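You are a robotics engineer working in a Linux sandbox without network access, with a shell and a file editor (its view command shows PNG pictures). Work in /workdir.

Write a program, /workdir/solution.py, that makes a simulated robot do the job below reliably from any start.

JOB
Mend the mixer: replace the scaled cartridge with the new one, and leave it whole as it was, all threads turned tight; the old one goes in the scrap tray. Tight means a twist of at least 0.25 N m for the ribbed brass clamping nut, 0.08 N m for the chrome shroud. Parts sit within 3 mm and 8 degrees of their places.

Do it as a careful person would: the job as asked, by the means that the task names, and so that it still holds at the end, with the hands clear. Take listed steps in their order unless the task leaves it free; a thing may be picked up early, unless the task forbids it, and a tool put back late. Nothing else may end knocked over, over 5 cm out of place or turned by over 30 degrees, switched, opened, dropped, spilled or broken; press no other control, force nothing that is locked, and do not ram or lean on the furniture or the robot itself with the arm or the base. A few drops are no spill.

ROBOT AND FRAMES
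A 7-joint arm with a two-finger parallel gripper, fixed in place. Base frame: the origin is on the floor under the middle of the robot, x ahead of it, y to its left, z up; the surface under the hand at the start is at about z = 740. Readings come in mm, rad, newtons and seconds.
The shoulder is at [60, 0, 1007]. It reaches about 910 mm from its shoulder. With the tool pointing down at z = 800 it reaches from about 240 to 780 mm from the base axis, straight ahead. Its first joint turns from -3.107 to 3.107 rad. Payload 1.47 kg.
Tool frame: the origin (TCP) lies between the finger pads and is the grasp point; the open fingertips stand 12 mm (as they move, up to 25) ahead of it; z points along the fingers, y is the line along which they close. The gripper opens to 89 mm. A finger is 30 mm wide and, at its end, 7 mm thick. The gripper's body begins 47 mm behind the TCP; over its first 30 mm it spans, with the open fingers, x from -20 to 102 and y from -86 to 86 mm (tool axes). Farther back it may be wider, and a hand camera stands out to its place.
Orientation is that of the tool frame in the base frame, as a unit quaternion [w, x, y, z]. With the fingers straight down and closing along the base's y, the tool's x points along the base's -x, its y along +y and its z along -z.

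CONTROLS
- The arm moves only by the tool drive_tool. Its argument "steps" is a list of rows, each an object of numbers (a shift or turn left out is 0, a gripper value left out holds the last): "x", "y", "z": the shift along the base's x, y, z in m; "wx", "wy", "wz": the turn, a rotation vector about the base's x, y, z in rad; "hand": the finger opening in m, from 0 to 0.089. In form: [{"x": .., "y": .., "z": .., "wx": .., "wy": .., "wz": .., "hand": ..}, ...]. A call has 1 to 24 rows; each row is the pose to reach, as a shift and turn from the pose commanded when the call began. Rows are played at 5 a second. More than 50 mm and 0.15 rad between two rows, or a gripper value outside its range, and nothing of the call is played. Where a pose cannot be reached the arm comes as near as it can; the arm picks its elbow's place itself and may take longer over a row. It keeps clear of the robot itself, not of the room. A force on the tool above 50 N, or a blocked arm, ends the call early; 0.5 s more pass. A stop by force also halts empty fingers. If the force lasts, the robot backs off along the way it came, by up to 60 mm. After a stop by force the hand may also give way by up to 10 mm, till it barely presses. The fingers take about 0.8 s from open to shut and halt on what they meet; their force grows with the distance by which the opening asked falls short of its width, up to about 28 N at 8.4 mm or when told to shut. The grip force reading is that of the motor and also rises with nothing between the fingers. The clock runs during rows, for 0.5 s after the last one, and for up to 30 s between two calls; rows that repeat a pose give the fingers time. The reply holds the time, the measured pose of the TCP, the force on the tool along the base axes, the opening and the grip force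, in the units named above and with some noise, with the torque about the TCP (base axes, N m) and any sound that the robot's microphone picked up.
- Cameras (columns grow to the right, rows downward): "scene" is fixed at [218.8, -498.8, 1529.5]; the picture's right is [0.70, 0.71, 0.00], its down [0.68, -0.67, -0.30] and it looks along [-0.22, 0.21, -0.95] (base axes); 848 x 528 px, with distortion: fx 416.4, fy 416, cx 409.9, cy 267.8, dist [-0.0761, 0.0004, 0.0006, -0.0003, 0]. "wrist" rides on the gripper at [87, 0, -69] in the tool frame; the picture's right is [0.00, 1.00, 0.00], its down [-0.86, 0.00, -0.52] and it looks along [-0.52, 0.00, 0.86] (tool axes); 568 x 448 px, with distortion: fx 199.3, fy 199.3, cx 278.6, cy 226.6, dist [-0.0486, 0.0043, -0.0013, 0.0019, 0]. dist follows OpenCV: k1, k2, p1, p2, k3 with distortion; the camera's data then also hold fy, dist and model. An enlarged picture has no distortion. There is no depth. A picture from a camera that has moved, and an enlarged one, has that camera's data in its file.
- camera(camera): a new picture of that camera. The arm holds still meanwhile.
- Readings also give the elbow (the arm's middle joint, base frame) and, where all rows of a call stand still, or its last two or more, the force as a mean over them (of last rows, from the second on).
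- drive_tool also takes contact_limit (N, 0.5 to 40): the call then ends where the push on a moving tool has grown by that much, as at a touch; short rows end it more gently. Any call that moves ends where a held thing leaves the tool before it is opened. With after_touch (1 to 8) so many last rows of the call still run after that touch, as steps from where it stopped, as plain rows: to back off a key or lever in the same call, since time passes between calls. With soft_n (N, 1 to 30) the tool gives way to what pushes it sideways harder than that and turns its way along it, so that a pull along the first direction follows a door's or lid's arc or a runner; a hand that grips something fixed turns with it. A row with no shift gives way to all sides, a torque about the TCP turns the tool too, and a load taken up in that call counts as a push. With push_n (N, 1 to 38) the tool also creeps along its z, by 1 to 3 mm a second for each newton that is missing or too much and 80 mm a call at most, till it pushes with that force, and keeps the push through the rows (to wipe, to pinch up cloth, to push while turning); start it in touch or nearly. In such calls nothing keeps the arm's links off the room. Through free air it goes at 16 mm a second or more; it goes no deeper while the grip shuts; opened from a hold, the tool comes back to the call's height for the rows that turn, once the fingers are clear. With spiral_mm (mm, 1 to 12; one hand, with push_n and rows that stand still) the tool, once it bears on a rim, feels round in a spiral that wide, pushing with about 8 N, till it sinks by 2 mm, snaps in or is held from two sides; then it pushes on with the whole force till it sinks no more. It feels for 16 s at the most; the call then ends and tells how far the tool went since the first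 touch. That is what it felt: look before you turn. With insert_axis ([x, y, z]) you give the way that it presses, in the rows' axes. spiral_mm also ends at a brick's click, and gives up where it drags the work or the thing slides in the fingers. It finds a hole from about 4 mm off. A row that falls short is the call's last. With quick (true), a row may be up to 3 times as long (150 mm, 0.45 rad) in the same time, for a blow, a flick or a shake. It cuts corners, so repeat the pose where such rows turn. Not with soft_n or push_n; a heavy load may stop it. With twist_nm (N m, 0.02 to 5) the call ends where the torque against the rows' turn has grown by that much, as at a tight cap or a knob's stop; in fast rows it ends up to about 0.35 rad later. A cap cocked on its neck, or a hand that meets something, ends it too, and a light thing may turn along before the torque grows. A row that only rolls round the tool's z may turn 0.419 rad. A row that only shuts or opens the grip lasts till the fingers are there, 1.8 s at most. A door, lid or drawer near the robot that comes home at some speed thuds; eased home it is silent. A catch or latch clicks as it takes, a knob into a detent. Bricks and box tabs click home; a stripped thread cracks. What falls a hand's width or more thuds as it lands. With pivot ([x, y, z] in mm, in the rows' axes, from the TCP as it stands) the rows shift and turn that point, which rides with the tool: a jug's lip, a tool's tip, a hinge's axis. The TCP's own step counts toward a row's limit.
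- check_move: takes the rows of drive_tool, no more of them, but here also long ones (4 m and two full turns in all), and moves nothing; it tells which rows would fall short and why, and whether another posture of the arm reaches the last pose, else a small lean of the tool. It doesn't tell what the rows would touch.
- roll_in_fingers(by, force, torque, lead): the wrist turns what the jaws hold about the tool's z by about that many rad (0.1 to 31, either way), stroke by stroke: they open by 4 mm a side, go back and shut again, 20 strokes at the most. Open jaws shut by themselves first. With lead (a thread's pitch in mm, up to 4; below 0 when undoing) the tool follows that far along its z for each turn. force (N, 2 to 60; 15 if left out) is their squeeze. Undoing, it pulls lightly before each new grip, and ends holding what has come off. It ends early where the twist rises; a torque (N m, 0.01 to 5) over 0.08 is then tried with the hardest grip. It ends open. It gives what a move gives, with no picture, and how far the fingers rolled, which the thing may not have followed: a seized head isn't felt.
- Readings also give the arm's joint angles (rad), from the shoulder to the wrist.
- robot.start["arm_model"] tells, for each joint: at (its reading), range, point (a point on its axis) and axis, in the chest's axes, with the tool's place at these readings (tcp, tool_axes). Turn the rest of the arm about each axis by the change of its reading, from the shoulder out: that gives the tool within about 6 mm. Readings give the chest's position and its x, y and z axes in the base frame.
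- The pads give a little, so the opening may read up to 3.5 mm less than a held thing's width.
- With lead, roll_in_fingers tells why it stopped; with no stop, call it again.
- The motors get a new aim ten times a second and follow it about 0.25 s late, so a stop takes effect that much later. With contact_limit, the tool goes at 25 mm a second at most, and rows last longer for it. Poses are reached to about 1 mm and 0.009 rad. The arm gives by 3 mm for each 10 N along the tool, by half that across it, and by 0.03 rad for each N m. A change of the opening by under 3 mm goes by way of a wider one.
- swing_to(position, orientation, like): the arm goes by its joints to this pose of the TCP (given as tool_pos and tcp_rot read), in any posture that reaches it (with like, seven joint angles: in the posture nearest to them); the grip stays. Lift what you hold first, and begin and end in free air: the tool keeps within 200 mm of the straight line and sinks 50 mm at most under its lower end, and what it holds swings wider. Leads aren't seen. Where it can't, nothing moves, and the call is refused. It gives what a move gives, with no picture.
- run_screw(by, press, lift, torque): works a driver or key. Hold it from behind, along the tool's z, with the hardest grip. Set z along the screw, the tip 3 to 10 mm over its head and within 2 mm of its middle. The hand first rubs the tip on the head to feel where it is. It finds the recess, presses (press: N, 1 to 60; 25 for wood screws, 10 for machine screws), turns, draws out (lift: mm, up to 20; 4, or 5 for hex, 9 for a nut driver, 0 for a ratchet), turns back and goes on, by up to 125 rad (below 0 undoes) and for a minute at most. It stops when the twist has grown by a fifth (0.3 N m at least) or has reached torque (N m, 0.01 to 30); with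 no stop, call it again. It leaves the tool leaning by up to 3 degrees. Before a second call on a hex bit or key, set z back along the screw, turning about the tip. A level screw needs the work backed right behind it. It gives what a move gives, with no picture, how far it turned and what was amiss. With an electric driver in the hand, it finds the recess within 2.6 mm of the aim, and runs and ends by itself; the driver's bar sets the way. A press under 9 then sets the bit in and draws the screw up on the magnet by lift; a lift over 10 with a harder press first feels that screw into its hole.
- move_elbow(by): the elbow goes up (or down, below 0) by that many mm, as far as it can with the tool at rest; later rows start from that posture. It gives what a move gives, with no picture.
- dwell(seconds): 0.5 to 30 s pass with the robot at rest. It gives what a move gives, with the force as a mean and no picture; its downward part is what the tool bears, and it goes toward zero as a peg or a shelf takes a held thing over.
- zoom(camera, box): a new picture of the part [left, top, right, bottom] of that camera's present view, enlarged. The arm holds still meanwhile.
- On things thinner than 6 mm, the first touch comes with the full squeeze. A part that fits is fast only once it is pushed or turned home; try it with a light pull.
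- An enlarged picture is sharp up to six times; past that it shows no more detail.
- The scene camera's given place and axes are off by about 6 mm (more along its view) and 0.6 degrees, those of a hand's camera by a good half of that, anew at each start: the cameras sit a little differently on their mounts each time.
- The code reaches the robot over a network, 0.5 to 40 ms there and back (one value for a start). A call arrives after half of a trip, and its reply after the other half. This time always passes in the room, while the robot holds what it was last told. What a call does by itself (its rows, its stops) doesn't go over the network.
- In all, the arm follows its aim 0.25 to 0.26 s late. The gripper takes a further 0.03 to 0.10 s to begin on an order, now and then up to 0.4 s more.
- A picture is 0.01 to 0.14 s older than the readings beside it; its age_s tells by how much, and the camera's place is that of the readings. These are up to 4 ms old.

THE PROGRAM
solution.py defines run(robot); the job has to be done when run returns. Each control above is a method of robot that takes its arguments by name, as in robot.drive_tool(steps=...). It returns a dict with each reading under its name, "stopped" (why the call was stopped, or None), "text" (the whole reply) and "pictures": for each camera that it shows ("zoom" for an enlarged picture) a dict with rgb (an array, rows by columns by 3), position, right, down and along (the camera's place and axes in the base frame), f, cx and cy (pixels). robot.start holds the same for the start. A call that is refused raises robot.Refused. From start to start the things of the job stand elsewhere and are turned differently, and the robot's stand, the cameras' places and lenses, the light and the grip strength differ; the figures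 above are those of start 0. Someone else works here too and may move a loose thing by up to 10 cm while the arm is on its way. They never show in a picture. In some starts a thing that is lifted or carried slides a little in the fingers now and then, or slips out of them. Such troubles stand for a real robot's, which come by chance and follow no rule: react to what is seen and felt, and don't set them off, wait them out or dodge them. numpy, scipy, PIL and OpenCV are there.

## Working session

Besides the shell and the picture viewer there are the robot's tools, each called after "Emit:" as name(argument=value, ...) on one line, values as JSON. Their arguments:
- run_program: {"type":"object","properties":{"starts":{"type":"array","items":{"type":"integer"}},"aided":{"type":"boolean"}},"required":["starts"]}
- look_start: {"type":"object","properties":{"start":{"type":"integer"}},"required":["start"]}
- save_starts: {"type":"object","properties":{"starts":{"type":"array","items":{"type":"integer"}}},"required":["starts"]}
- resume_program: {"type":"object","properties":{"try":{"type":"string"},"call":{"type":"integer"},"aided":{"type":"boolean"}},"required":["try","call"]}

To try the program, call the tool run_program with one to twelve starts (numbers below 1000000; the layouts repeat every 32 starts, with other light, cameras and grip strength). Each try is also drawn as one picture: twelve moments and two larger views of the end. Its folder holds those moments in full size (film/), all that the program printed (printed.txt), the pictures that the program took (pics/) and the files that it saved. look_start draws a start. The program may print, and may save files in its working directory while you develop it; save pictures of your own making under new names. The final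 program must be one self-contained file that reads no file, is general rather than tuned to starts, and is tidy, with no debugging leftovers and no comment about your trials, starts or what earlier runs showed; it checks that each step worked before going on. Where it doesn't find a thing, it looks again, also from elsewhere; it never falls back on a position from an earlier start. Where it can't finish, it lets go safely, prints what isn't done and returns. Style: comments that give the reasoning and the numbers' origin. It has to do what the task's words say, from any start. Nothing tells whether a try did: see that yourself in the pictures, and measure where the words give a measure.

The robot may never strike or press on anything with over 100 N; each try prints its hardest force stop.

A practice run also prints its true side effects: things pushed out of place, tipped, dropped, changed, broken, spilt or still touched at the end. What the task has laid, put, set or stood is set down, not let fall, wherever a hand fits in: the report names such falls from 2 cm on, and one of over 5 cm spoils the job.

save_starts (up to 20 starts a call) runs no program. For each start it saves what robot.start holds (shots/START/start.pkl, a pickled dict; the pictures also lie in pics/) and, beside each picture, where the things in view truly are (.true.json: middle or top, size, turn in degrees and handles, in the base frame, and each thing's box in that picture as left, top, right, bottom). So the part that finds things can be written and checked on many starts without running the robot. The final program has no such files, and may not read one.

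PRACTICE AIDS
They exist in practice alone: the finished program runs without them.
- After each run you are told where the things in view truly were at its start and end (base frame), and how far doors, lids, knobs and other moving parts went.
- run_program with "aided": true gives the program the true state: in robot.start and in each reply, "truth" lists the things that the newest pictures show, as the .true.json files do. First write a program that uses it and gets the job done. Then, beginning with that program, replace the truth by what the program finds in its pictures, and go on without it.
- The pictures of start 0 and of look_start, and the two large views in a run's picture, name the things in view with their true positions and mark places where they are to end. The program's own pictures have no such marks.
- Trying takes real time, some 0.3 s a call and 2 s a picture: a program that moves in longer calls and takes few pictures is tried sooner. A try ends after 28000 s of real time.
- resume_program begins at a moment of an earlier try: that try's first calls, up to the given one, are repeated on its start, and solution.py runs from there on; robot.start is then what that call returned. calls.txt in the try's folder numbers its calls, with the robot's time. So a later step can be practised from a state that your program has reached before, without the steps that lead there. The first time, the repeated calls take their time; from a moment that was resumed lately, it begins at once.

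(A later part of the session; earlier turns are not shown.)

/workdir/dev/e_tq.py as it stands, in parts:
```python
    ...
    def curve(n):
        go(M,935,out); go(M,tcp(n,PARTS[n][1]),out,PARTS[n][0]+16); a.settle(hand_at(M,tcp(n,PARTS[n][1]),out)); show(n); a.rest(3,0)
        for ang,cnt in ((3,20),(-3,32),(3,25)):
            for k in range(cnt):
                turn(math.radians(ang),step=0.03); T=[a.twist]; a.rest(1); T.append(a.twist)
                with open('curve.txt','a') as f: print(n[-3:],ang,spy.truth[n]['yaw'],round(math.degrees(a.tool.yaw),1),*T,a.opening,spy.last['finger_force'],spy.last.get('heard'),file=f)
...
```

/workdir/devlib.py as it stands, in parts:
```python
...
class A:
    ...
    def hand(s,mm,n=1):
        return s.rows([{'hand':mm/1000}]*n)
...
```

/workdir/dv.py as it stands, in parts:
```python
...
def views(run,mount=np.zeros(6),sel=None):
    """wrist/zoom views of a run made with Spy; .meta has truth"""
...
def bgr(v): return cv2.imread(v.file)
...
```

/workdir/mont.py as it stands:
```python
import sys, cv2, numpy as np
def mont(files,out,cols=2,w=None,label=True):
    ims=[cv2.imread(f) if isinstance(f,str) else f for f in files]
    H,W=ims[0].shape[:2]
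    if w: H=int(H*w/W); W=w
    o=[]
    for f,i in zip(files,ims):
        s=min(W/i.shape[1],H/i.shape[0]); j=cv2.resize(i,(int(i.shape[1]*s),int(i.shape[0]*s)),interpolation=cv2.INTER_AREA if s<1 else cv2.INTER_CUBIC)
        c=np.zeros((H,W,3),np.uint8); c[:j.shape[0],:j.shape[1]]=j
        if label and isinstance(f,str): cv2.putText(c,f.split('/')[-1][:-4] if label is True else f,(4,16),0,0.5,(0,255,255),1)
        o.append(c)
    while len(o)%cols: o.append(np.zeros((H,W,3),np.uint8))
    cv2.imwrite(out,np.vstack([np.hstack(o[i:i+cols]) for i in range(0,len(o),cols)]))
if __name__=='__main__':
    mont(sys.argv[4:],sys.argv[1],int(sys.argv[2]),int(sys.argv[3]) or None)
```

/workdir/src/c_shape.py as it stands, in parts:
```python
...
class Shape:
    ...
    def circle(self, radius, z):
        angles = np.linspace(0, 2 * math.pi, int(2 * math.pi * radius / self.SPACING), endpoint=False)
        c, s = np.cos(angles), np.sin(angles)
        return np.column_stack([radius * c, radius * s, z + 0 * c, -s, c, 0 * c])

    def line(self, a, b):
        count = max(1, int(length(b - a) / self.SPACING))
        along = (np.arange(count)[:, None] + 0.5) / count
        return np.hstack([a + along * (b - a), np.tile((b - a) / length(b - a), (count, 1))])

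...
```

```bash
cd /workdir; cat src/c_shape.py src/d_arm.py; cat dv.py
```

```text
# ---------------------------------------------------------------- fitting shapes to edges

class Shape:
    """A body of revolution, given by the (radius, height) corners of its cross-section, with
    boxes (two opposite corners each) and open chains of straight edges. Its origin is its foot."""

    SPACING = 1.5
    GRAIN = 0.25

    def __init__(self, section, boxes=(), chains=()):
        self.section = np.array(section, float)
        self.boxes = np.array(boxes, float).reshape(-1, 2, 3)
        self.radius, self.height = self.section.max(0)
        pieces = [self.circle(r, z) for r, z in self.section if r > 0]
        for box in self.boxes:
            corners = box[np.indices((2, 2, 2)).reshape(3, -1).T, np.arange(3)]
            pieces += [self.line(a, b) for a in corners for b in corners if np.sum(b > a) == 1 and np.all(b >= a)]
        for chain in chains:
            pieces += [self.line(a, b) for a, b in zip(np.array(chain, float), np.array(chain[1:], float))]
        self.fixed = np.vstack(pieces)
        # The solid is shaved by two grains so that it does not hide its own edges.
        solid = np.zeros((int(self.height / self.GRAIN) + 8, int(self.radius / self.GRAIN) + 8), np.uint8)
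        cv2.fillPoly(solid, [np.round(self.section / self.GRAIN + [0, 3]).astype(np.int32)], 1)
        self.solid = cv2.erode(solid, np.ones((5, 5), np.uint8))

    def circle(self, radius, z):
        angles = np.linspace(0, 2 * math.pi, int(2 * math.pi * radius / self.SPACING), endpoint=False)
        c, s = np.cos(angles), np.sin(angles)
        return np.column_stack([radius * c, radius * s, z + 0 * c, -s, c, 0 * c])

    def line(self, a, b):
        count = max(1, int(length(b - a) / self.SPACING))
        along = (np.arange(count)[:, None] + 0.5) / count
        return np.hstack([a + along * (b - a), np.tile((b - a) / length(b - a), (count, 1))])

    def holds(self, points):
        row = np.clip(np.round(points[..., 2] / self.GRAIN + 3), 0, self.solid.shape[0] - 1).astype(int)
        column = np.minimum(np.hypot(points[..., 0], points[..., 1]) / self.GRAIN, self.solid.shape[1] - 1).astype(int)
        inside = self.solid[row, column] > 0
        for low, high in self.boxes:
            inside |= ((points > low + 0.4) & (points < high - 0.4)).all(-1)
        return inside

    def edges(self, view, pose, others=()):
        """Points and directions, in the shape's frame, of the edges that a view shows of it.
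        `others` are (shape, pose) of things that may stand in front."""
        eye = pose.local(view.frame.origin)
        pieces = [self.fixed]
        for (r, z), (next_r, next_z) in zip(self.section, self.section[1:]):
            # Rising stretches of the section are outer walls: their outline depends on the viewpoint.
            if next_z - z > 3 and 0 < r < length(eye[:2]):
                for side in (1, -1):
                    out = unit(bearing(eye) + side * math.acos(r / length(eye[:2])))
                    pieces.append(self.line(at(r * out, z), at(next_r * out, next_z)))
        points, directions = np.hsplit(np.vstack(pieces), 2)
        rays = (eye - points) / np.linalg.norm(eye - points, axis=1, keepdims=True)
        way = points + np.geomspace(1, 90, 36)[:, None, None] * rays
        hidden = self.holds(way)
        for shape, place in others:
            hidden |= shape.holds(place.local(pose.place(way)))
        seen = ~hidden.any(0) & view.shows(pose.place(points))
        return points[seen], directions[seen]


def normals_of(view, pose, points, directions):
    along = view.project(pose.place(points + 0.1 * directions)) - view.project(pose.place(points))
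    return along[:, ::-1] * [1, -1] / np.maximum(np.linalg.norm(along, axis=1, keepdims=True), 1e-9)


def edge_strength(view, pixels, normals, blur):
    """The step in colour across each normal, less the one along it, which is texture or grain."""
    du, dv = np.split(view.sample(view.slopes(blur), pixels), 2, axis=-1)
    nu, nv = normals[..., :1], normals[..., 1:]
    return np.maximum(np.linalg.norm(du * nu + dv * nv, axis=-1) - np.linalg.norm(dv * nu - du * nv, axis=-1), 0)


def saturated(strength):
    """The table's own mottling stays under 0.05; from about 0.3 on an edge is beyond doubt."""
    return strength ** 2 / (strength ** 2 + 0.12 ** 2)


def blur_for(view, pose, reach):
    """Pixels of blur that spread an edge over `reach` mm, in steps of half an octave."""
    pixels = max(1.0, reach / max(view.pixel_size(pose.origin), 1e-3))
    return 2 ** (round(2 * math.log2(min(pixels, 16))) / 2)


def support(shape, views, pose, shifts=STILL[None], reach=0.2, others=(), most=400):
    """For each shift of the pose, the share of the shape's edges that the views confirm."""
    total, count = np.zeros(len(shifts)), 0
    for view in views:
        points, directions = shape.edges(view, pose, others)
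        thin = slice(None, None, len(points) // most + 1)
        normals = normals_of(view, pose, points[thin], directions[thin])
        pixels = view.project(pose.place(points[thin]) + shifts[:, None])
        total += saturated(edge_strength(view, pixels, normals, blur_for(view, pose, reach))).sum(1)
        count += len(normals)
    return total / max(count, 30)


def grid(reach, step):
    """Shifts that fill a box of these half sizes."""
    ticks = [np.arange(-(r // step), r // step + 1) * step for r in reach]
    return np.stack(np.meshgrid(*ticks), -1).reshape(-1, 3).astype(float)


def search(shape, views, poses, shifts, step, others=()):
    """The best supported of the poses under all the shifts."""
    scores = np.array([support(shape, views, pose, shifts, step / 2, others, most=160) for pose in poses])
    which, shift = np.unravel_index(np.argmax(scores), scores.shape)
    return poses[which].moved(shifts[shift])


def match_edges(shape, view, pose, reach, others=()):
    """A sighting: for each edge point the strongest edge in the picture within `reach` mm across it."""
    points, directions = shape.edges(view, pose, others)
    normals = normals_of(view, pose, points, directions)
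    pixels = view.project(pose.place(points))
    ticks = np.linspace(-1, 1, 21)
    span = max(reach / view.pixel_size(pose.origin), 2.0)
    strength = edge_strength(view, pixels + span * ticks[:, None, None] * normals, normals,
                             blur_for(view, pose, reach / 5))
    peak = (strength[1:-1] >= strength[:-2]) & (strength[1:-1] > strength[2:])
    best = 1 + np.argmax(peak * strength[1:-1] * np.exp(-2 * ticks[1:-1, None] ** 2), axis=0)
    before, top, after = (strength[best + k, np.arange(len(points))] for k in (-1, 0, 1))
    offset = span * (ticks[best] + 0.05 * np.clip((after - before) / np.maximum(2 * top - before - after, 1e-6), -1, 1))
    return view, points, pixels + offset[:, None] * normals, normals, np.sqrt(saturated(top)) * peak.any(0)


def misses(sightings, pose):
    """How far, in mm, each sighted point lies off its edge, times its weight."""
    return np.concatenate([((view.project(pose.place(points)) - pixels) * normals).sum(1)
                           * view.pixel_size(pose.place(points)) * weights
                           for view, points, pixels, normals, weights in sightings])


def refine(shape, views, pose, slack, axes=np.eye(3), others=(), prior=None):
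    """Pulls a pose onto the edges. `slack` says how far it may well lie from `prior`
    along and about `axes`; a freedom without slack is held."""
    prior = prior or pose
    slack = np.array(slack, float)
    free = slack > 0
    state = np.concatenate([(pose.origin - prior.origin) @ axes, rotvec_of(pose.axes @ prior.axes.T) @ axes])
    scaled = state[free] / slack[free]

    def posed(values):
        state[free] = values * slack[free]
        return prior.moved(axes @ state[:3], axes @ state[3:])

    for reach in (2.0, 1.2, 0.7, 0.5):
        sightings = [match_edges(shape, view, posed(scaled), reach, others) for view in views]

        def residuals(values):
            # Neighbouring points err alike, so each counts as if it were good to 0.5 mm only.
            off = misses(sightings, posed(values))
            return np.concatenate([2 * off / np.sqrt(1 + (4 * off / reach) ** 2), values])

        scaled = optimize.least_squares(residuals, scaled, method="lm", max_nfev=12 * len(scaled) + 12).x
    return posed(scaled)


# ---------------------------------------------------------------- the arm

def hand_at(xy, z, heading, lean=0.0):
    """The tool with its fingers down and its camera side towards `heading`, then tipped
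    so that the fingers point away from the shoulder by `lean`."""
    down = Pose(at(xy, z), turned(UP * heading) @ np.diag([1.0, -1.0, -1.0]))
    return down.moved(STILL, lean * at(unit(bearing(xy - SHOULDER) - math.pi / 2), 0))


def lean_for(xy, z):
    """The least lean that brings a place within reach. By the arm's model the wrist lies 247 behind
    the TCP and 76 nearer the shoulder, and the stretched arm holds it 644 from the shoulder."""
    for lean in np.radians(np.arange(50)):
        out = length(xy - SHOULDER) - 247 * math.sin(lean) - 76 * math.cos(lean)
        up = z + 247 * math.cos(lean) - 76 * math.sin(lean) - 1007
        if math.hypot(out, up) < 637:
            return lean
    raise Trouble("the place is out of reach")


class Arm:
    """The robot's calls in mm and poses, with the newest readings."""

    def __init__(self, robot):
        self.robot = robot
        self.mount = np.zeros(6)
        self.resting = True
        self.read(robot.start)
        self.lens = robot.start["pictures"]["wrist"]
        self.eye = self.tool.inverse() @ camera_frame(self.lens)

    def read(self, reply):
        w, x, y, z = reply["tcp_rot"]
        self.tool = Pose(reply["tool_pos"], Rotation.from_quat([x, y, z, w]).as_matrix())
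        self.force = np.array(reply.get("mean force", reply["ft_force"]), float)
        self.twist = reply["ft_torque"][2]
        self.opening = reply["opening"]
        self.roll = reply["joint angles"][6]
        self.stopped = reply["stopped"] or ""

    def play(self, rows, opening=None, **options):
        """Rows of (shift, turn), both counted from where the call begins."""
        steps = [dict(zip(("x", "y", "z", "wx", "wy", "wz"), map(float, (*(shift / 1000), *turn))))
                 for shift, turn in rows]
        if opening is not None:
            for step in steps:
                step["hand"] = float(np.clip(opening, 0, 89)) / 1000
        self.resting = not (np.any(rows) or options or opening is not None)
        try:
            self.read(self.robot.drive_tool(steps=steps, **options))
        except self.robot.Refused as refusal:
            raise Trouble(f"a move was refused: {refusal}")
        if "held thing" in self.stopped:
            raise Trouble("the part slipped out of the fingers")

    def rest(self, rows=3, opening=None, **options):
        """Rows that stand still: they give the fingers time and the force as a mean."""
        self.play([(STILL, STILL)] * rows, opening, **options)

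    def shift(self, by, step=40, hold=0, **options):
        count = max(1, math.ceil(length(by) / step))
        self.play([(by * min(k / count, 1), STILL) for k in range(1, count + hold + 1)], **options)

    def feel(self, by, newtons, step=2):
        """Goes slowly; true if it touched something on the way."""
        calls = math.ceil(length(by) / (24 * step))
        for _ in range(calls):
            self.shift(by / calls, step, contact_limit=newtons)
            if self.stopped:
                return True
        return False

    def move(self, goal, opening=None, step=45):
        """To a pose, on an arc round the shoulder so that the way never comes too near the robot."""
        start = self.tool
        radii = length(start.xy - SHOULDER), length(goal.xy - SHOULDER)
        first = bearing(start.xy - SHOULDER)
        swing = wrap(bearing(goal.xy - SHOULDER) - first)
        turn = wrap(goal.yaw - start.yaw)
        # The last joint ends at half a turn to either side: go the long way round if need be.
        if abs(self.roll + swing - turn) > math.pi and abs(turn) > 0.3:
            turn -= math.copysign(2 * math.pi, turn)
        tip = rotvec_of(turned(-UP * turn) @ goal.axes @ start.axes.T)
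        if abs(turn) + length(tip) < 0.005:
            # Any turn lands anew with an error of this size, a mere shift does better.
            turn, tip = 0.0, STILL

        def pose(t):
            xy = SHOULDER + np.interp(t, [0, 1], radii) * unit(first + t * swing)
            return Pose(at(xy, start.z + t * (goal.z - start.z)), turned(UP * turn * t) @ turned(tip * t) @ start.axes)

        way = math.hypot(length(goal.origin - start.origin), 0.5 * swing * max(radii) * min(1, abs(swing)))
        # Eased at both ends, the middle rows are a quarter longer than the mean; a row may turn 0.15.
        count = max(1, math.ceil(1.25 * max(way / step, (abs(turn) + length(tip)) / 0.14)))
        times = np.arange(count + 1) / count
        path = [pose(t) for t in times - np.sin(2 * math.pi * times) / (8 * math.pi)]
        for k in range(0, count, 24):
            base = path[k]
            self.play([(p.origin - base.origin, rotvec_of(p.axes @ base.axes.T)) for p in path[k + 1:k + 25]], opening)
            if self.stopped:
                raise Trouble(f"the arm was stopped: {self.stopped}")

    def settle(self, goal, opening=None):
        """To a pose within 0.3 mm and 0.006 rad, as far as a few corrections get it."""
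        self.move(goal, opening)
        for _ in range(3):
            if length(rotvec_of(goal.axes @ self.tool.axes.T)) < 0.006:
                break
            self.move(goal)
        for _ in range(4):
            if length(goal.origin - self.tool.origin) < 0.3:
                break
            self.shift(goal.origin - self.tool.origin)
        if length(goal.origin - self.tool.origin) > 3:
            raise Trouble("the arm does not reach the place")

    def view(self, picture):
        # A picture gives its axes more finely than the readings do, but its place has an
        # error of its own that does not turn with the hand: that is taken from the tool.
        axes = camera_frame(picture).axes
        frame = Pose(self.tool.origin + axes @ self.eye.axes.T @ self.eye.origin, axes)
        return View(picture, frame, self.mount, self.tool, self.opening)

    def steady(self):
        """The arm creeps on for a moment after a move, and pictures are older than the readings."""
        if not self.resting:
            self.rest(2)

    def look(self):
        self.steady()
        return self.view(self.robot.camera(camera="wrist")["pictures"]["wrist"])

    def zoom(self, points):
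        """An enlarged picture that holds the points; six times is the most that is sharp."""
        self.steady()
        camera = Camera(self.lens, self.tool @ self.eye, self.mount)
        size = np.array([camera.width, camera.height])
        pixels = camera.project(points)
        pixels = np.clip(pixels[pixels[:, 0] > -1e3], 0, size)
        if not len(pixels):
            return self.look()
        half = size / 2 * np.clip(np.max(np.ptp(pixels, axis=0) / size), 1 / 6, 0.99)
        middle = np.clip((pixels.min(0) + pixels.max(0)) / 2, half, size - half)
        box = [int(v) for v in (*(middle - half), *(middle + half))]
        return self.view(self.robot.zoom(camera="wrist", box=box)["pictures"]["zoom"])


import json, glob, cv2, numpy as np, math, os, sys
np.set_printoptions(precision=2,suppress=True,linewidth=170)
for _f in sorted(glob.glob('/workdir/src/*.py')): exec(compile(open(_f).read(),_f,'exec'))
from mont import mont
def load(f):
    p=json.load(open(f[:-4]+'.json')); p={k:(np.array(v,float) if isinstance(v,list) else v) for k,v in p.items()}
    p['rgb']=cv2.imread(f)[...,::-1].copy(); p['file']=f; return p
def pics(run,kind='*'): return [load(f) for f in sorted(glob.glob(f'runs/{run}/pics/*_{kind}.png'))]
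def views(run,mount=np.zeros(6),sel=None):
    """wrist/zoom views of a run made with Spy; .meta has truth"""
    root='data' if os.path.exists(f'data/{run}') else 'runs'
    meta=[json.loads(l) for l in open(f'{root}/{run}/meta.jsonl')]
    fs=[f for f in sorted(glob.glob(f'{root}/{run}/pics/*.png')) if not f.endswith('000_scene.png')]
    assert len(fs)==len(meta),(len(fs),len(meta))
    out=[];truth={}
    for i,(f,m) in enumerate(zip(fs,meta)):
        truth={**truth,**{t['name']:t for t in m['truth'] or []}}
        if i==0: w,x,y,z=m['rot']; eye=Pose(m['pos'],Rotation.from_quat([x,y,z,w]).as_matrix()).inverse()@camera_frame(load(f))
        if sel and not sel(i,f,m): continue
        w,x,y,z=m['rot']; tool=Pose(m['pos'],Rotation.from_quat([x,y,z,w]).as_matrix())
        p=load(f); c=camera_frame(p); v=View(p,c,mount) if 'scene' in f else View(p,Pose(tool.origin+c.axes@eye.axes.T@eye.origin,c.axes),mount,tool,m['op']); v.meta=m; v.file=f; v.truth=truth; v.zoomed='zoom' in f; out.append(v)
    return out
def bgr(v): return cv2.imread(v.file)
SURVEYS=sorted(os.path.basename(d) for d in glob.glob('data/016_*'))
def true_mixer(v):
    t=v.truth['chrome shroud']; return np.array([*t['centre'][:2],math.radians(t['yaw']+180)])

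def draw(im,v,shape,pose,col=(0,255,0),others=(),k=1):
    p,_=shape.edges(v,pose,others)
    for u in v.project(pose.place(p)): cv2.circle(im,(int((u[0]+.5)*k*16-8),int((u[1]+.5)*k*16-8)),10,col,-1,cv2.LINE_AA,4)
    return im
def calib(V,P):
    S=[]
    for v in V:
        for k,r in enumerate(rivet_places(P)):
            px=find_rivet(v,r,12)
            if px is not None: S.append((v,k,px))
    return fit_plate(S,P)
```

```bash
cd /workdir; cat > pl.py <<'E'
import numpy as np, cv2
im=np.full((900,1400,3),255,np.uint8)
k=0
for r,run in enumerate(['019_start3','019_start16']):
    rows=[l.split() for l in open(f'runs/{run}/curve.txt')]
    for c,part in enumerate(['oud','nut']):
        R=np.array([[float(x) for x in l[1:8]] for l in rows if l[0]==part])
        yaw=np.degrees(np.unwrap(np.radians(R[:,1]))); hand=np.degrees(np.unwrap(np.radians(R[:,2])))
        y0=yaw[0]-3; h0=hand[0]-3
        ox,oy=c*700+350,r*450+250
        cv2.line(im,(ox-330,oy),(ox+330,oy),(0,0,0)); cv2.line(im,(ox,oy-230),(ox,oy+180),(0,0,0))
        for t in np.arange(-.4,.55,.1): cv2.line(im,(ox-330,int(oy-t*400)),(ox+330,int(oy-t*400)),(220,220,220)); cv2.putText(im,'%.1f'%t,(ox-345,int(oy-t*400)),0,.4,(0,0,0))
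        for a in range(-60,61,10): cv2.putText(im,str(a),(ox+a*5,oy+190),0,.4,(0,0,0))
        for i in range(len(R)):
            col=(255,0,0) if i<20 else (0,0,255) if i<52 else (0,160,0)
            cv2.circle(im,(int(ox+(yaw[i]-y0)*5),int(oy-(R[i,3]+R[i,4])/2*400)),3,col,-1)
        cv2.putText(im,run+part,(ox-300,oy-220),0,.6,(0,0,0))
        print(run,part); print(np.round(np.c_[yaw-y0,hand-h0,R[:,3],R[:,4]][30:62].T,2))
cv2.imwrite('v/a.png',im)
E
python3 pl.py; cat dev/e_tq.py dev/e_geom.py dev/rec.py
```

```text
019_start3 oud
[[ 2.60e+01  2.30e+01  2.00e+01  1.70e+01  1.40e+01  1.10e+01  8.00e+00
   5.00e+00  3.00e+00  0.00e+00  0.00e+00  0.00e+00  0.00e+00  0.00e+00
   0.00e+00  0.00e+00  0.00e+00  0.00e+00  0.00e+00  0.00e+00  0.00e+00
   0.00e+00  2.00e+00  5.00e+00  9.00e+00  1.10e+01  1.40e+01  1.80e+01
   2.10e+01  2.30e+01  2.70e+01  3.00e+01]
 [ 2.77e+01  2.46e+01  2.17e+01  1.86e+01  1.58e+01  1.28e+01  9.70e+00
   6.80e+00  3.90e+00  1.40e+00 -1.60e+00 -4.70e+00 -8.00e+00 -1.08e+01
  -1.41e+01 -1.61e+01 -1.91e+01 -2.24e+01 -2.57e+01 -2.88e+01 -3.21e+01
  -3.53e+01 -3.30e+01 -3.00e+01 -2.68e+01 -2.40e+01 -2.09e+01 -1.78e+01
  -1.48e+01 -1.18e+01 -8.50e+00 -5.90e+00]
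 [ 1.00e-02  7.00e-02  1.00e-01  1.00e-01  9.00e-02  1.70e-01  1.40e-01
   1.60e-01  1.40e-01  3.80e-01  5.30e-01  4.00e-01  3.60e-01  2.60e-01
   3.50e-01  7.40e-01  7.40e-01  6.30e-01  4.80e-01  3.80e-01  2.10e-01
   1.80e-01 -1.80e-01 -1.30e-01 -1.00e-01 -1.00e-01 -8.00e-02 -7.00e-02
  -6.00e-02 -1.00e-02  3.00e-02  0.00e+00]
 [ 1.00e-02  7.00e-02  3.00e-02  1.00e-01  9.00e-02  1.10e-01  1.40e-01
   1.70e-01  1.90e-01  3.20e-01  5.40e-01  4.00e-01  3.50e-01  2.30e-01
   3.60e-01  7.10e-01  7.60e-01  6.10e-01  4.90e-01  4.20e-01  2.80e-01
   1.90e-01 -1.30e-01 -1.60e-01 -1.30e-01 -1.00e-01 -1.00e-01 -1.00e-01
  -6.00e-02 -4.00e-02  1.00e-02  0.00e+00]]
019_start3 nut
[[ 3.10e+01  2.90e+01  2.60e+01  2.30e+01  2.00e+01  1.70e+01  1.40e+01
   1.10e+01  8.00e+00  5.00e+00  2.00e+00  1.00e+00 -2.00e+00 -4.00e+00
  -7.00e+00 -9.00e+00 -1.10e+01 -1.40e+01 -1.40e+01 -1.50e+01 -1.50e+01
  -1.50e+01 -1.50e+01 -1.50e+01 -1.50e+01 -1.50e+01 -1.50e+01 -1.10e+01
  -8.00e+00 -5.00e+00 -2.00e+00  1.00e+00]
 [ 2.68e+01  2.41e+01  2.08e+01  1.82e+01  1.48e+01  1.21e+01  8.70e+00
   6.10e+00  3.00e+00  0.00e+00 -3.00e+00 -6.00e+00 -9.00e+00 -1.18e+01
  -1.46e+01 -1.75e+01 -2.04e+01 -2.33e+01 -2.62e+01 -2.93e+01 -3.24e+01
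  -3.58e+01 -3.33e+01 -3.04e+01 -2.71e+01 -2.41e+01 -2.22e+01 -1.89e+01
  -1.55e+01 -1.26e+01 -9.20e+00 -6.30e+00]
 [-3.00e-02 -2.00e-02  2.00e-02  2.00e-02  4.00e-02 -1.00e-02  4.00e-02
   6.00e-02  7.00e-02  8.00e-02  8.00e-02  4.00e-02  1.50e-01  2.60e-01
   2.80e-01  4.50e-01  4.80e-01  5.30e-01  5.80e-01  5.30e-01  5.50e-01
   4.60e-01 -3.00e-01 -1.80e-01 -1.00e-01 -8.00e-02 -5.10e-01 -5.40e-01
  -2.90e-01 -1.50e-01 -2.10e-01 -1.10e-01]
 [ 3.00e-02  1.00e-02  0.00e+00 -5.00e-02 -1.00e-02 -7.00e-02  9.00e-02
   4.00e-02 -2.00e-02  4.00e-02  2.00e-02  8.00e-02  3.00e-02  1.30e-01
   2.20e-01  2.30e-01  3.80e-01  3.50e-01  5.60e-01  4.50e-01  2.40e-01
   3.20e-01 -3.00e-02 -1.30e-01 -2.00e-02 -1.80e-01 -3.20e-01 -2.90e-01
  -2.50e-01 -1.70e-01 -2.20e-01 -7.00e-02]]
019_start16 oud
[[ 2.80e+01  2.40e+01  2.10e+01  1.90e+01  1.60e+01  1.30e+01  1.00e+01
   7.00e+00  4.00e+00  1.00e+00  0.00e+00  0.00e+00  0.00e+00  0.00e+00
   0.00e+00  0.00e+00  0.00e+00  0.00e+00  0.00e+00  0.00e+00  0.00e+00
   0.00e+00  1.00e+00  5.00e+00  8.00e+00  1.00e+01  1.40e+01  1.70e+01
   1.90e+01  2.30e+01  2.60e+01  2.90e+01]
 [ 2.74e+01  2.40e+01  2.12e+01  1.84e+01  1.53e+01  1.24e+01  9.30e+00
   6.50e+00  3.50e+00  5.00e-01 -1.80e+00 -4.20e+00 -7.70e+00 -1.07e+01
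  -1.37e+01 -1.72e+01 -2.03e+01 -2.33e+01 -2.55e+01 -2.83e+01 -3.17e+01
  -3.49e+01 -3.37e+01 -3.03e+01 -2.73e+01 -2.44e+01 -2.11e+01 -1.80e+01
  -1.52e+01 -1.21e+01 -9.10e+00 -6.20e+00]
 [ 1.00e-02  5.00e-02  3.00e-02  7.00e-02  8.00e-02  1.10e-01  1.30e-01
   1.40e-01  1.80e-01  1.60e-01  7.10e-01  8.30e-01  7.50e-01  7.00e-01
   5.50e-01  4.00e-01  3.10e-01  2.70e-01  6.80e-01  7.90e-01  6.40e-01
   5.10e-01 -1.60e-01 -4.00e-02 -1.50e-01 -1.40e-01 -1.10e-01 -7.00e-02
  -8.00e-02 -4.00e-02 -6.00e-02 -2.00e-02]
 [ 5.00e-02  4.00e-02  2.00e-02  1.00e-01  8.00e-02  1.50e-01  1.20e-01
   1.20e-01  1.60e-01  1.10e-01  7.00e-01  9.20e-01  7.50e-01  7.00e-01
   5.40e-01  3.70e-01  2.40e-01  2.50e-01  6.60e-01  7.20e-01  5.80e-01
   5.00e-01 -1.60e-01 -1.00e-01 -1.20e-01 -1.60e-01 -1.20e-01 -1.00e-01
  -4.00e-02 -4.00e-02 -3.00e-02 -3.00e-02]]
019_start16 nut
[[ 2.40e+01  2.10e+01  1.80e+01  1.50e+01  1.20e+01  9.00e+00  6.00e+00
   3.00e+00  0.00e+00 -3.00e+00 -6.00e+00 -9.00e+00 -1.20e+01 -1.40e+01
  -1.60e+01 -1.60e+01 -1.60e+01 -1.60e+01 -1.60e+01 -1.60e+01 -1.70e+01
  -1.70e+01 -1.60e+01 -1.60e+01 -1.60e+01 -1.60e+01 -1.60e+01 -1.50e+01
  -1.50e+01 -1.50e+01 -1.50e+01 -1.20e+01]
 [ 2.69e+01  2.38e+01  2.11e+01  1.80e+01  1.51e+01  1.20e+01  8.90e+00
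   6.10e+00  3.00e+00  2.00e-01 -2.80e+00 -5.60e+00 -8.50e+00 -1.13e+01
  -1.40e+01 -1.73e+01 -2.03e+01 -2.36e+01 -2.63e+01 -2.95e+01 -3.24e+01
  -3.58e+01 -3.40e+01 -3.09e+01 -2.76e+01 -2.47e+01 -2.12e+01 -1.82e+01
  -1.54e+01 -1.20e+01 -9.90e+00 -6.40e+00]
 [-1.00e-02  3.00e-02  1.00e-02 -1.00e-02  0.00e+00  9.00e-02  7.00e-02
   7.00e-02  2.10e-01  1.50e-01  2.50e-01  4.60e-01  5.70e-01  6.70e-01
   7.10e-01  6.70e-01  6.20e-01  4.90e-01  5.40e-01  3.60e-01  2.10e-01
   2.90e-01 -4.60e-01 -5.70e-01 -4.80e-01 -4.00e-01 -2.50e-01 -2.20e-01
  -2.00e-01 -1.60e-01 -4.10e-01 -5.80e-01]
 [ 3.00e-02  4.00e-02  7.00e-02  4.00e-02 -5.00e-02 -4.00e-02 -2.00e-02
   1.00e-01 -1.10e-01  0.00e+00  2.40e-01  4.00e-01  5.20e-01  4.60e-01
   6.40e-01  4.60e-01  5.80e-01  4.30e-01  5.40e-01  4.10e-01  3.80e-01
   3.50e-01 -5.60e-01 -5.70e-01 -3.40e-01 -4.40e-01 -2.90e-01 -1.90e-01
   1.90e-01  3.40e-01 -7.00e-02  1.20e-01]]
PARTS={'chrome mixer lever':(43,875,28,2),'chrome shroud':(53,820.5,54,18),'red stop ring':(33,863,7,0.7),'ribbed brass clamping nut':(46,830,33,8),
 'white slip washer':(33,854,5,0.7),'scaled cartridge':(24,820,72,35.5),'new cartridge':(24,820,72,35.5)}
def run(robot):
    robot=Spy(robot); a=Arm(robot)
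    try: job(a,robot)
    except Trouble as e: print('FAIL',e)
def job(a,spy):
    t=spy.truth['chrome shroud']; M=np.array(t['centre'][:2]); L=math.radians(t['yaw']+180); out=bearing(M-SHOULDER)
    W=lambda x,y:M+x*unit(L)+y*unit(L+math.pi/2)
    ball=lambda c,r:c+grid([r]*3,r)*0.7
    def go(xy,z,h=None,op=None,**k): a.move(hand_at(xy,z,a.tool.yaw if h is None else h,lean_for(xy,z)),op,**k)
    def log(s,n=None):
        t=spy.truth.get(n) if n in spy.fresh else None
        print(s,f"t={spy.last['clock']} p={a.tool.origin} F={a.force} T={a.twist} op={a.opening} {a.stopped[:60]}",(t['centre'],t['yaw'],t['tilt']) if t else '')
    a.move(Pose(at(a.tool.xy,1040),a.tool.axes))
    P=Pose.upright(M,745,L).place(np.array([[i*85,j*55,0] for i in (1,-1) for j in (1,-1)]))
    go(M-70*unit(out),1040,out); a.look()
    taken=[(spy.truth['new cartridge']['centre'][:2],110),(spy.truth['scrap']['top'][:2],140),(M,130),(W(100,0),130)]
    def spot():
        c=[W(x,y) for x in range(-400,300,10) for y in range(100,271,10)]
        c=[p for p in c if 330<length(p-SHOULDER)<620 and all(length(p-q)>r for q,r in taken)]
        p=min(c,key=lambda p:length(p-M)); taken.append((p,110)); return p
    def tcp(n,foot): w,_,h,up=PARTS[n]; return foot+up+tips_ahead(w)
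    def round_views(tag,xy,z,zc,r,hs=(-2,0,2)):
        return go(xy,935)
        spy.tag=tag; o=bearing(xy-SHOULDER)
        for k,d in enumerate(hs): go(xy+(-45*unit(o+d) if k==1 else 0),z,o+d,89); a.zoom(ball(at(xy,zc),r))
    def show(n): spy.tag='held '+n; a.zoom(ball(a.tool.place(np.array([0,0,25.])),45)); log('  held',n)
    def brief(n):
        t=spy.truth[n]; return f"[{t['yaw']:.0f} z{t['centre'][2]:.0f}/{a.tool.z:.1f} F{a.force[2]:.1f} T{a.twist:.2f}]"
    def turn(ang,hold=0,step=0.4,**kw):
        k=math.ceil(abs(ang)/step); a.play([(UP*1.5*ang/6.283*min(i,k)/k,UP*ang*min(i,k)/k) for i in range(1,k+1+hold)],**kw)
    def back(n,to,z):
        w=PARTS[n][0]; a.rest(1,w+12); ang=a.roll-to; k=math.ceil(abs(ang)/0.4)
        a.play([(STILL,UP*ang*i/k) for i in range(1,k+1)]); a.settle(hand_at(M,z,a.tool.yaw)); a.rest(2,0)
    def undo(n):
        z=tcp(n,PARTS[n][1]); back(n,2.6,z); s=''
        for k in range(14): turn(0.005 if k<8 else 0.02,hold=1); s+=f' {a.twist:.2f}'
        print(n,'break',s,brief(n))
        for stroke in range(8):
            a.shift(UP*1.2,hold=2); s=brief(n)
            for k in range(2): turn(2.5,hold=2); s+=brief(n)
            a.shift(UP*1.5,hold=2); s+=' pull'+brief(n); print(s); z+=1.2
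            if a.force[2]>-3:
                a.shift(UP*2,hold=2); print('more',brief(n))
                if a.force[2]>-4: return
            back(n,2.6,z)
        raise Trouble('stuck')
    def tighten(n,tq):
        z=a.tool.z
        for stroke in range(7):
            back(n,-2.6,z); a.shift(-UP,hold=2); s=brief(n)
            for k in range(2):
                turn(-2.5,hold=2,step=0.15,twist_nm=0.1); s+=brief(n)
                if a.stopped: break
            print(s,a.stopped[:70])
            if a.stopped: break
            z=max(z-1.2,tcp(n,PARTS[n][1]))
        s=''
        for k in range(30):
            turn(-0.015,hold=1); s+=f' {a.twist:.2f}/{math.degrees(a.tool.yaw):.1f}'
            if a.twist>tq: break
        print('tight',s,brief(n))
    def take(n,h,thread=False):
        w,foot,hh,up=PARTS[n]
        round_views('on '+n,M,925 if 'lever' not in n else 935,foot+hh/2,45 if 'lever' not in n else 75)
        go(M,935,h); go(M,tcp(n,foot)+20,h,w+16); a.settle(hand_at(M,tcp(n,foot),h)); a.rest(3,0); show(n)
        if thread: undo(n)
        a.shift(UP*6,3); go(M,tcp(n,900),step=20)
    def put(n,h,off=np.zeros(2)):
        w,foot,hh,up=PARTS[n]; go(M-off,tcp(n,900),h); a.settle(hand_at(M-off,tcp(n,896),h)); show(n)
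        a.feel(UP*(tcp(n,foot)-4-a.tool.z),4,3); short=a.tool.z-tcp(n,foot); log(f'  in, short {short:.1f}',n)
        if short>7:
            a.rest(3,push_n=10,spiral_mm=3); log('  spiral',n)
            if a.tool.z-tcp(n,foot)>7: a.feel(UP*(tcp(n,foot)-4-a.tool.z),4,2); log('  in again',n)
    def park(n,xy,z=740,h=None):
        w=PARTS[n][0]; h=bearing(xy-SHOULDER) if h is None else h
        go(xy,a.tool.z,h); go(xy,tcp(n,z)+15,h); show(n); a.feel(-UP*20,2.5); a.rest(2,w+14); a.shift(UP*45); go(xy,860,h,89)
        round_views('at '+n,xy,860,z+PARTS[n][2]/2,45 if 'lever' not in n else 85); go(xy,935)
    def curve(n):
        go(M,935,out); go(M,tcp(n,PARTS[n][1]),out,PARTS[n][0]+16); a.settle(hand_at(M,tcp(n,PARTS[n][1]),out)); show(n); a.rest(3,0)
        for ang,cnt in ((3,20),(-3,32),(3,25)):
            for k in range(cnt):
                turn(math.radians(ang),step=0.03); T=[a.twist]; a.rest(1); T.append(a.twist)
                with open('curve.txt','a') as f: print(n[-3:],ang,spy.truth[n]['yaw'],round(math.degrees(a.tool.yaw),1),*T,a.opening,spy.last['finger_force'],spy.last.get('heard'),file=f)
    n='chrome mixer lever'; take(n,L+math.pi); p=spot(); taken.append((p+60*unit(L),80)); park(n,p,h=L+math.pi)
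    curve('chrome shroud'); a.rest(2,70)
    for n in ('chrome shroud','red stop ring'):
        take(n,out,'shroud' in n); park(n,spot())
    curve('ribbed brass clamping nut')
    a.rest(2,80); go(M,935)
PARTS={'chrome mixer lever':(43,875,28,2),'chrome shroud':(53,820.5,54,18),'red stop ring':(33,863,7,0.7),'ribbed brass clamping nut':(46,830,33,8),
 'white slip washer':(33,854,5,0.7),'scaled cartridge':(24,820,72,35.5),'new cartridge':(24,820,72,35.5)}
def run(robot):
    robot=Spy(robot); a=Arm(robot)
    try: job(a,robot)
    except Trouble as e: print('FAIL',e)
def job(a,spy):
    t=spy.truth['chrome shroud']; M=np.array(t['centre'][:2]); L=math.radians(t['yaw']+180); out=bearing(M-SHOULDER)
    W=lambda x,y:M+x*unit(L)+y*unit(L+math.pi/2)
    ball=lambda c,r:c+grid([r]*3,r)*0.7
    def go(xy,z,h=None,op=None,**k): a.move(hand_at(xy,z,a.tool.yaw if h is None else h,lean_for(xy,z)),op,**k)
    def log(s,n=None):
        t=spy.truth.get(n) if n in spy.fresh else None
        print(s,f"t={spy.last['clock']} p={a.tool.origin} F={a.force} T={a.twist} op={a.opening} {a.stopped[:60]}",(t['centre'],t['yaw'],t['tilt']) if t else '')
    a.move(Pose(at(a.tool.xy,1040),a.tool.axes))
    P=Pose.upright(M,745,L).place(np.array([[i*85,j*55,0] for i in (1,-1) for j in (1,-1)]))
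    spy.tag='cal'; go(M-70*unit(out),1040,out); a.look(); a.zoom(P)
    for k,d in enumerate((-3,-1,1,3)):
        h=out+d*math.pi/4; go(M-55*unit(out+(k%2-0.5)*1.6),935+30*(k in(0,3)),h); a.zoom(P)
    taken=[(spy.truth['new cartridge']['centre'][:2],110),(spy.truth['scrap']['top'][:2],140),(M,130),(W(100,0),130)]
    def spot():
        c=[W(x,y) for x in range(-400,300,10) for y in range(100,271,10)]
        c=[p for p in c if 330<length(p-SHOULDER)<620 and all(length(p-q)>r for q,r in taken)]
        p=min(c,key=lambda p:length(p-M)); taken.append((p,110)); return p
    def tcp(n,foot): w,_,h,up=PARTS[n]; return foot+up+tips_ahead(w)
    def round_views(tag,xy,z,zc,r,hs=(-2,0,2)):
        spy.tag=tag; o=bearing(xy-SHOULDER)
        for k,d in enumerate(hs): go(xy+(-45*unit(o+d) if k==1 else 0),z,o+d,89); a.zoom(ball(at(xy,zc),r))
    def show(n): spy.tag='held '+n; a.zoom(ball(a.tool.place(np.array([0,0,25.])),45)); log('  held',n)
    def brief(n):
        t=spy.truth[n]; return f"[{t['yaw']:.0f} z{t['centre'][2]:.0f}/{a.tool.z:.1f} F{a.force[2]:.1f} T{a.twist:.2f}]"
    def turn(ang,hold=0,step=0.4,**kw):
        k=math.ceil(abs(ang)/step); a.play([(UP*1.5*ang/6.283*min(i,k)/k,UP*ang*min(i,k)/k) for i in range(1,k+1+hold)],**kw)
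    def back(n,to,z):
        w=PARTS[n][0]; a.rest(1,w+12); ang=a.roll-to; k=math.ceil(abs(ang)/0.4)
        a.play([(STILL,UP*ang*i/k) for i in range(1,k+1)]); a.settle(hand_at(M,z,a.tool.yaw)); a.rest(2,0)
    def undo(n):
        z=tcp(n,PARTS[n][1]); back(n,2.6,z); s=''
        for k in range(14): turn(0.005 if k<8 else 0.02,hold=1); s+=f' {a.twist:.2f}'
        print(n,'break',s,brief(n))
        for stroke in range(8):
            a.shift(UP*1.2,hold=2); s=brief(n)
            for k in range(2): turn(2.5,hold=2); s+=brief(n)
            a.shift(UP*1.5,hold=2); s+=' pull'+brief(n); print(s); z+=1.2
            if a.force[2]>-3:
                a.shift(UP*2,hold=2); print('more',brief(n))
                if a.force[2]>-4: return
            back(n,2.6,z)
        raise Trouble('stuck')
    def tighten(n,tq):
        z=a.tool.z
        for stroke in range(7):
            back(n,-2.6,z); a.shift(-UP,hold=2); s=brief(n)
            for k in range(2):
                turn(-2.5,hold=2,step=0.15,twist_nm=0.1); s+=brief(n)
                if a.stopped: break
            print(s,a.stopped[:70])
            if a.stopped: break
            z=max(z-1.2,tcp(n,PARTS[n][1]))
        s=''
        for k in range(30):
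            turn(-0.015,hold=1); s+=f' {a.twist:.2f}/{math.degrees(a.tool.yaw):.1f}'
            if a.twist>tq: break
        print('tight',s,brief(n))
    def take(n,h,thread=False):
        w,foot,hh,up=PARTS[n]
        round_views('on '+n,M,925 if 'lever' not in n else 935,foot+hh/2,45 if 'lever' not in n else 75)
        go(M,935,h); go(M,tcp(n,foot)+20,h,w+16); a.settle(hand_at(M,tcp(n,foot),h)); a.rest(3,0); show(n)
        if thread: undo(n)
        a.shift(UP*6,3); go(M,tcp(n,900),step=20)
    def put(n,h,off=np.zeros(2)):
        w,foot,hh,up=PARTS[n]; go(M-off,tcp(n,900),h); a.settle(hand_at(M-off,tcp(n,896),h)); show(n)
        a.feel(UP*(tcp(n,foot)-4-a.tool.z),4,3); short=a.tool.z-tcp(n,foot); log(f'  in, short {short:.1f}',n)
        if short>7:
            a.rest(3,push_n=10,spiral_mm=3); log('  spiral',n)
            if a.tool.z-tcp(n,foot)>7: a.feel(UP*(tcp(n,foot)-4-a.tool.z),4,2); log('  in again',n)
    def park(n,xy,z=740,h=None):
        w=PARTS[n][0]; h=bearing(xy-SHOULDER) if h is None else h
        go(xy,a.tool.z,h); go(xy,tcp(n,z)+15,h); show(n); a.feel(-UP*20,2.5); a.rest(2,w+14); a.shift(UP*45); go(xy,860,h,89)
        round_views('at '+n,xy,860,z+PARTS[n][2]/2,45 if 'lever' not in n else 85); go(xy,935)
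    n='chrome mixer lever'; take(n,L+math.pi); p=spot(); taken.append((p+60*unit(L),80)); park(n,p,h=L+math.pi)
    for n,tq in (('chrome shroud',0.2),('red stop ring',0),('ribbed brass clamping nut',0.45),('white slip washer',0)):
        take(n,out,tq>0)
        if tq:
            put(n,out); tighten(n,tq); undo(n); a.shift(UP*6,3); go(M,tcp(n,900),step=20)
        park(n,spot())
    n='scaled cartridge'; take(n,L+math.pi); park(n,np.array(spy.truth['scrap']['top'][:2]),744)
    round_views('on none',M,890,835,40)
    p=np.array(spy.truth['new cartridge']['centre'][:2]); go(p,935); round_views('at new cartridge',p,865,776,45,(-2.4,-.8,.8,2.4))
import json as _json
np.set_printoptions(precision=1,suppress=True,linewidth=160)
class Spy:
    """dev only: keeps truth, and logs which picture was taken with which tool pose"""
    def __init__(s,r):
        s.r=r; s.Refused=r.Refused; s.start=r.start; s.truth={}; s.fresh=set(); s.n=0; s.last=r.start; s.tag=''; s.note(r.start,'start')
    def note(s,o,name):
        if 'tool_pos' in o: s.last=o
        if 'truth' in o:
            s.truth.update({t['name']:t for t in o['truth']}); s.fresh={t['name'] for t in o['truth']}
        if o.get('pictures'):
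            with open('meta.jsonl','a') as f: f.write(_json.dumps(dict(n=s.n,call=name,tag=s.tag,pos=list(map(float,s.last['tool_pos'])),rot=list(map(float,s.last['tcp_rot'])),op=s.last['opening'],truth=o.get('truth')),default=lambda a:np.asarray(a).tolist())+'\n')
    def __getattr__(s,name):
        def call(**kw):
            o=getattr(s.r,name)(**kw); s.n+=1; s.note(o,name); return o
        return call
```

View /workdir/v/a.png

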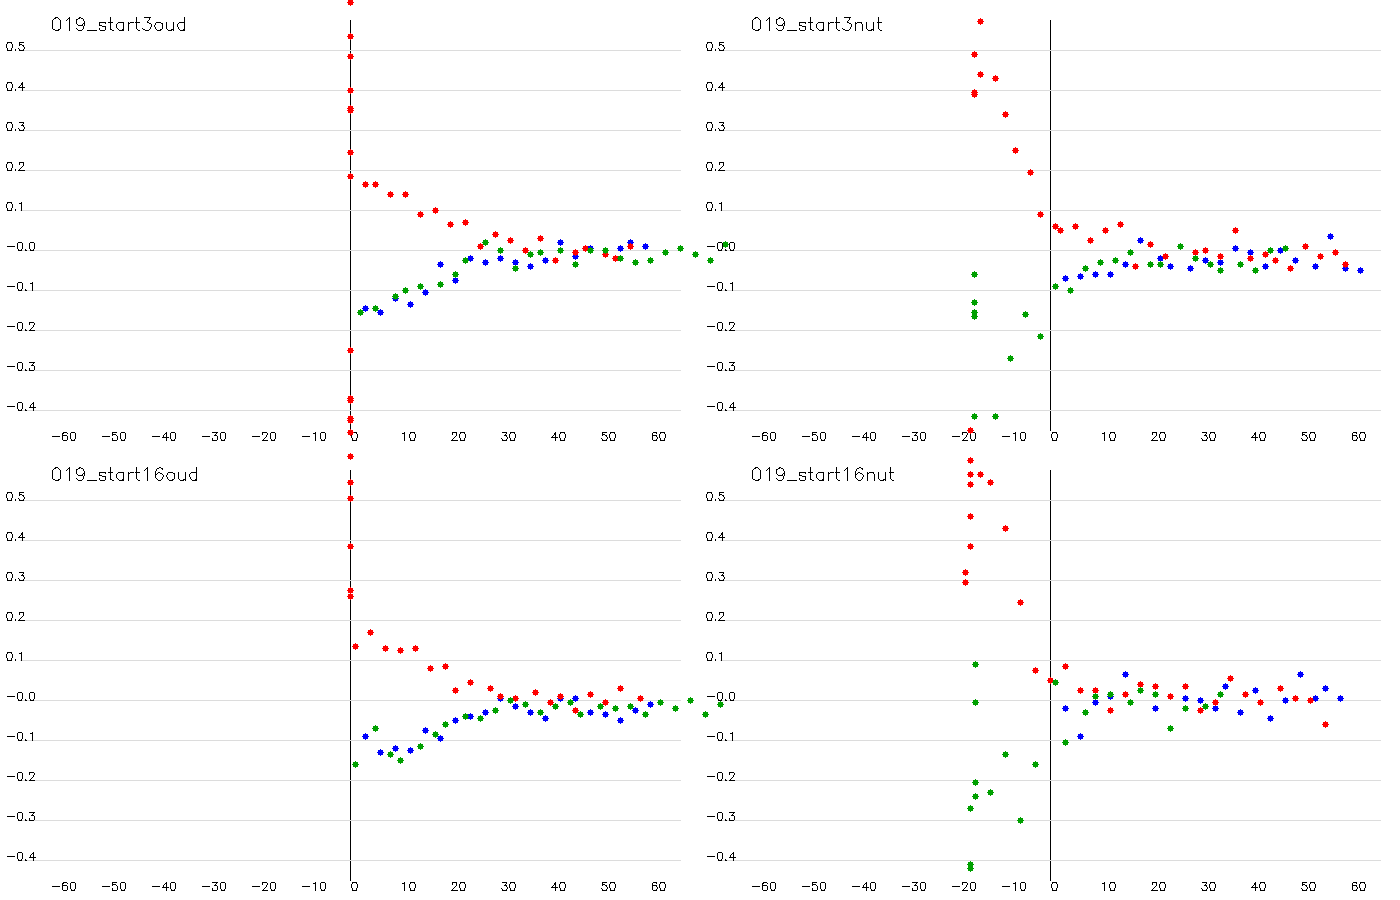

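```bash
cd /workdir
cat > t5.py <<'E'
from dv import *
for run in ['017_start12','017_start3']:
    V=views(run)
    for i,v in enumerate(V): print(run,i,v.meta['tag'],v.zoomed,v.tool.origin if v.tool else None,round(math.degrees(v.tool.yaw)) if v.tool else '',v.opening)
    ims=[]
    for i,v in enumerate(V):
        im=bgr(v); cv2.putText(im,f"{i} {v.meta['tag']}",(5,25),0,.8,(0,255,255),2); ims.append(im)
    mont(ims[7:31],f'v/{run}_a.png',6,320); mont(ims[31:],f'v/{run}_b.png',6,320)
E
python3 t5.py | head -70
```

```text
017_start12 0  False [ 353.8 -332.1 1062.2] 180 88.9
017_start12 1 cal False [ 361.9 -456.6 1040.5] -56 88.9
017_start12 2 cal True [ 361.9 -456.6 1040.5] -56 88.9
017_start12 3 cal True [ 411.  -462.6  963. ] 169 88.9
017_start12 4 cal True [ 347.3 -503.1  936.5] -102 88.9
017_start12 5 cal True [ 411.1 -462.4  934.6] -11 88.9
017_start12 6 cal True [ 345.7 -504.3  964.6] 78 88.9
017_start12 7 on chrome mixer lever True [ 400.2 -515.5  935.4] -171 88.9
017_start12 8 on chrome mixer lever True [ 375.7 -477.3  934.9] -56 88.9
017_start12 9 on chrome mixer lever True [ 400.2 -514.8  934.4] 58 88.9
017_start12 10 held chrome mixer lever True [ 398.9 -514.5  901.1] -180 43.5
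017_start12 11 held chrome mixer lever True [ 329.9 -406.4  776.7] 180 43.5
017_start12 12 at chrome mixer lever True [ 329.1 -405.2  860.2] -171 88.7
017_start12 13 at chrome mixer lever True [ 303.3 -366.3  860. ] -56 88.7
017_start12 14 at chrome mixer lever True [ 331.2 -405.5  861. ] 58 88.7
017_start12 15 on chrome shroud True [ 399.2 -515.6  922. ] -171 88.7
017_start12 16 on chrome shroud True [ 375.2 -476.8  926.2] -57 88.7
017_start12 17 on chrome shroud True [ 399.9 -514.2  925.5] 58 88.7
017_start12 18 held chrome shroud True [ 400.2 -515.1  861. ] -57 54.0
017_start12 19 held chrome shroud True [ 399.8 -514.6  938. ] -57 53.2
017_start12 20 held chrome shroud True [ 467.9 -384.8  797.2] -43 54.0
017_start12 21 at chrome shroud True [ 471.  -385.8  861.6] -158 88.6
017_start12 22 at chrome shroud True [ 438.7 -353.9  859.8] -44 88.6
017_start12 23 at chrome shroud True [ 467.7 -385.9  859.4] 72 88.6
017_start12 24 on red stop ring True [ 401.  -513.3  928.7] -171 88.6
017_start12 25 on red stop ring True [ 376.1 -477.8  925.8] -57 88.6
017_start12 26 on red stop ring True [ 399.5 -515.   924. ] 58 88.6
017_start12 27 held red stop ring True [ 400.1 -514.9  888.6] -57 33.1
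017_start12 28 held red stop ring True [ 395.5 -303.9  785.4] -42 33.1
017_start12 29 at red stop ring True [ 389.3 -305.8  860.5] -157 88.6
017_start12 30 at red stop ring True [ 357.4 -273.1  858.9] -43 88.6
017_start12 31 at red stop ring True [ 390.2 -306.1  860.9] 72 88.6
017_start12 32 on ribbed brass clamping nut True [ 400.3 -513.2  924.6] -171 88.6
017_start12 33 on ribbed brass clamping nut True [ 374.8 -477.5  924.3] -57 88.6
017_start12 34 on ribbed brass clamping nut True [ 400.1 -514.4  926.2] 58 88.6
017_start12 35 held ribbed brass clamping nut True [ 399.9 -514.9  861.3] -56 46.7
017_start12 36 held ribbed brass clamping nut True [ 398.3 -515.4  927.4] -57 47.6
017_start12 37 held ribbed brass clamping nut True [ 221.  -372.7  787. ] -67 46.7
017_start12 38 at ribbed brass clamping nut True [ 218.6 -374.8  857.6] 179 88.8
017_start12 39 at ribbed brass clamping nut True [ 202.2 -334.8  859.9] -67 88.8
017_start12 40 at ribbed brass clamping nut True [ 219.4 -373.4  859.4] 48 88.8
017_start12 41 on white slip washer True [ 400.8 -517.2  926.5] -171 88.8
017_start12 42 on white slip washer True [ 375.7 -477.6  925. ] -56 88.8
017_start12 43 on white slip washer True [ 399.4 -515.   924.8] 58 88.8
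017_start12 44 held white slip washer True [ 399.8 -514.9  879.8] -56 33.7
017_start12 45 held white slip washer True [ 568.5 -334.3  782.9] -33 33.7
017_start12 46 at white slip washer True [ 568.9 -339.   860.6] -148 89.0
017_start12 47 at white slip washer True [ 533.1 -308.7  860.7] -33 89.0
017_start12 48 at white slip washer True [ 570.7 -337.5  859.4] 81 89.0
017_start12 49 on scaled cartridge True [ 404.2 -515.6  926. ] -171 89.0
017_start12 50 on scaled cartridge True [ 372.9 -477.5  924.4] -57 89.0
017_start12 51 on scaled cartridge True [ 401.6 -514.5  925.1] 58 89.0
017_start12 52 held scaled cartridge True [ 400.3 -514.4  879.9] -180 23.9
017_start12 53 held scaled cartridge True [ 139.  -601.3  820.1] -82 23.9
017_start12 54 at scaled cartridge True [ 140.2 -599.9  861.1] 163 88.5
017_start12 55 at scaled cartridge True [ 134.3 -555.9  860.5] -82 88.5
017_start12 56 at scaled cartridge True [ 139.3 -600.7  859.2] 32 88.5
017_start12 57 on none True [ 402.1 -516.8  889.9] -171 88.5
017_start12 58 on none True [ 374.5 -477.5  890.7] -57 88.5
017_start12 59 on none True [ 400.1 -514.9  889.9] 58 88.5
017_start12 60 at new cartridge True [ 188.8 -486.8  864.6] 147 88.5
017_start12 61 at new cartridge True [ 209.7 -448.9  865.5] -121 88.5
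017_start12 62 at new cartridge True [ 186.1 -487.7  865.5] -30 88.5
017_start12 63 at new cartridge True [ 188.4 -487.4  863.9] 62 88.5
017_start3 0  False [ 449.7  -68.3 1090.2] -180 88.9
017_start3 1 cal False [ 511.3  356.6 1039.2] 38 88.9
017_start3 2 cal True [ 511.3  356.6 1039.2] 38 88.9
017_start3 3 cal True [510.4 406.  965.1] -96 88.9
017_start3 4 cal True [559.3 345.4 935.1] -7 88.9
017_start3 5 cal True [510.2 406.4 934.9] 84 88.9Exception ignored on flushing sys.stdout:
BrokenPipeError: [Errno 32] Broken pipe
```

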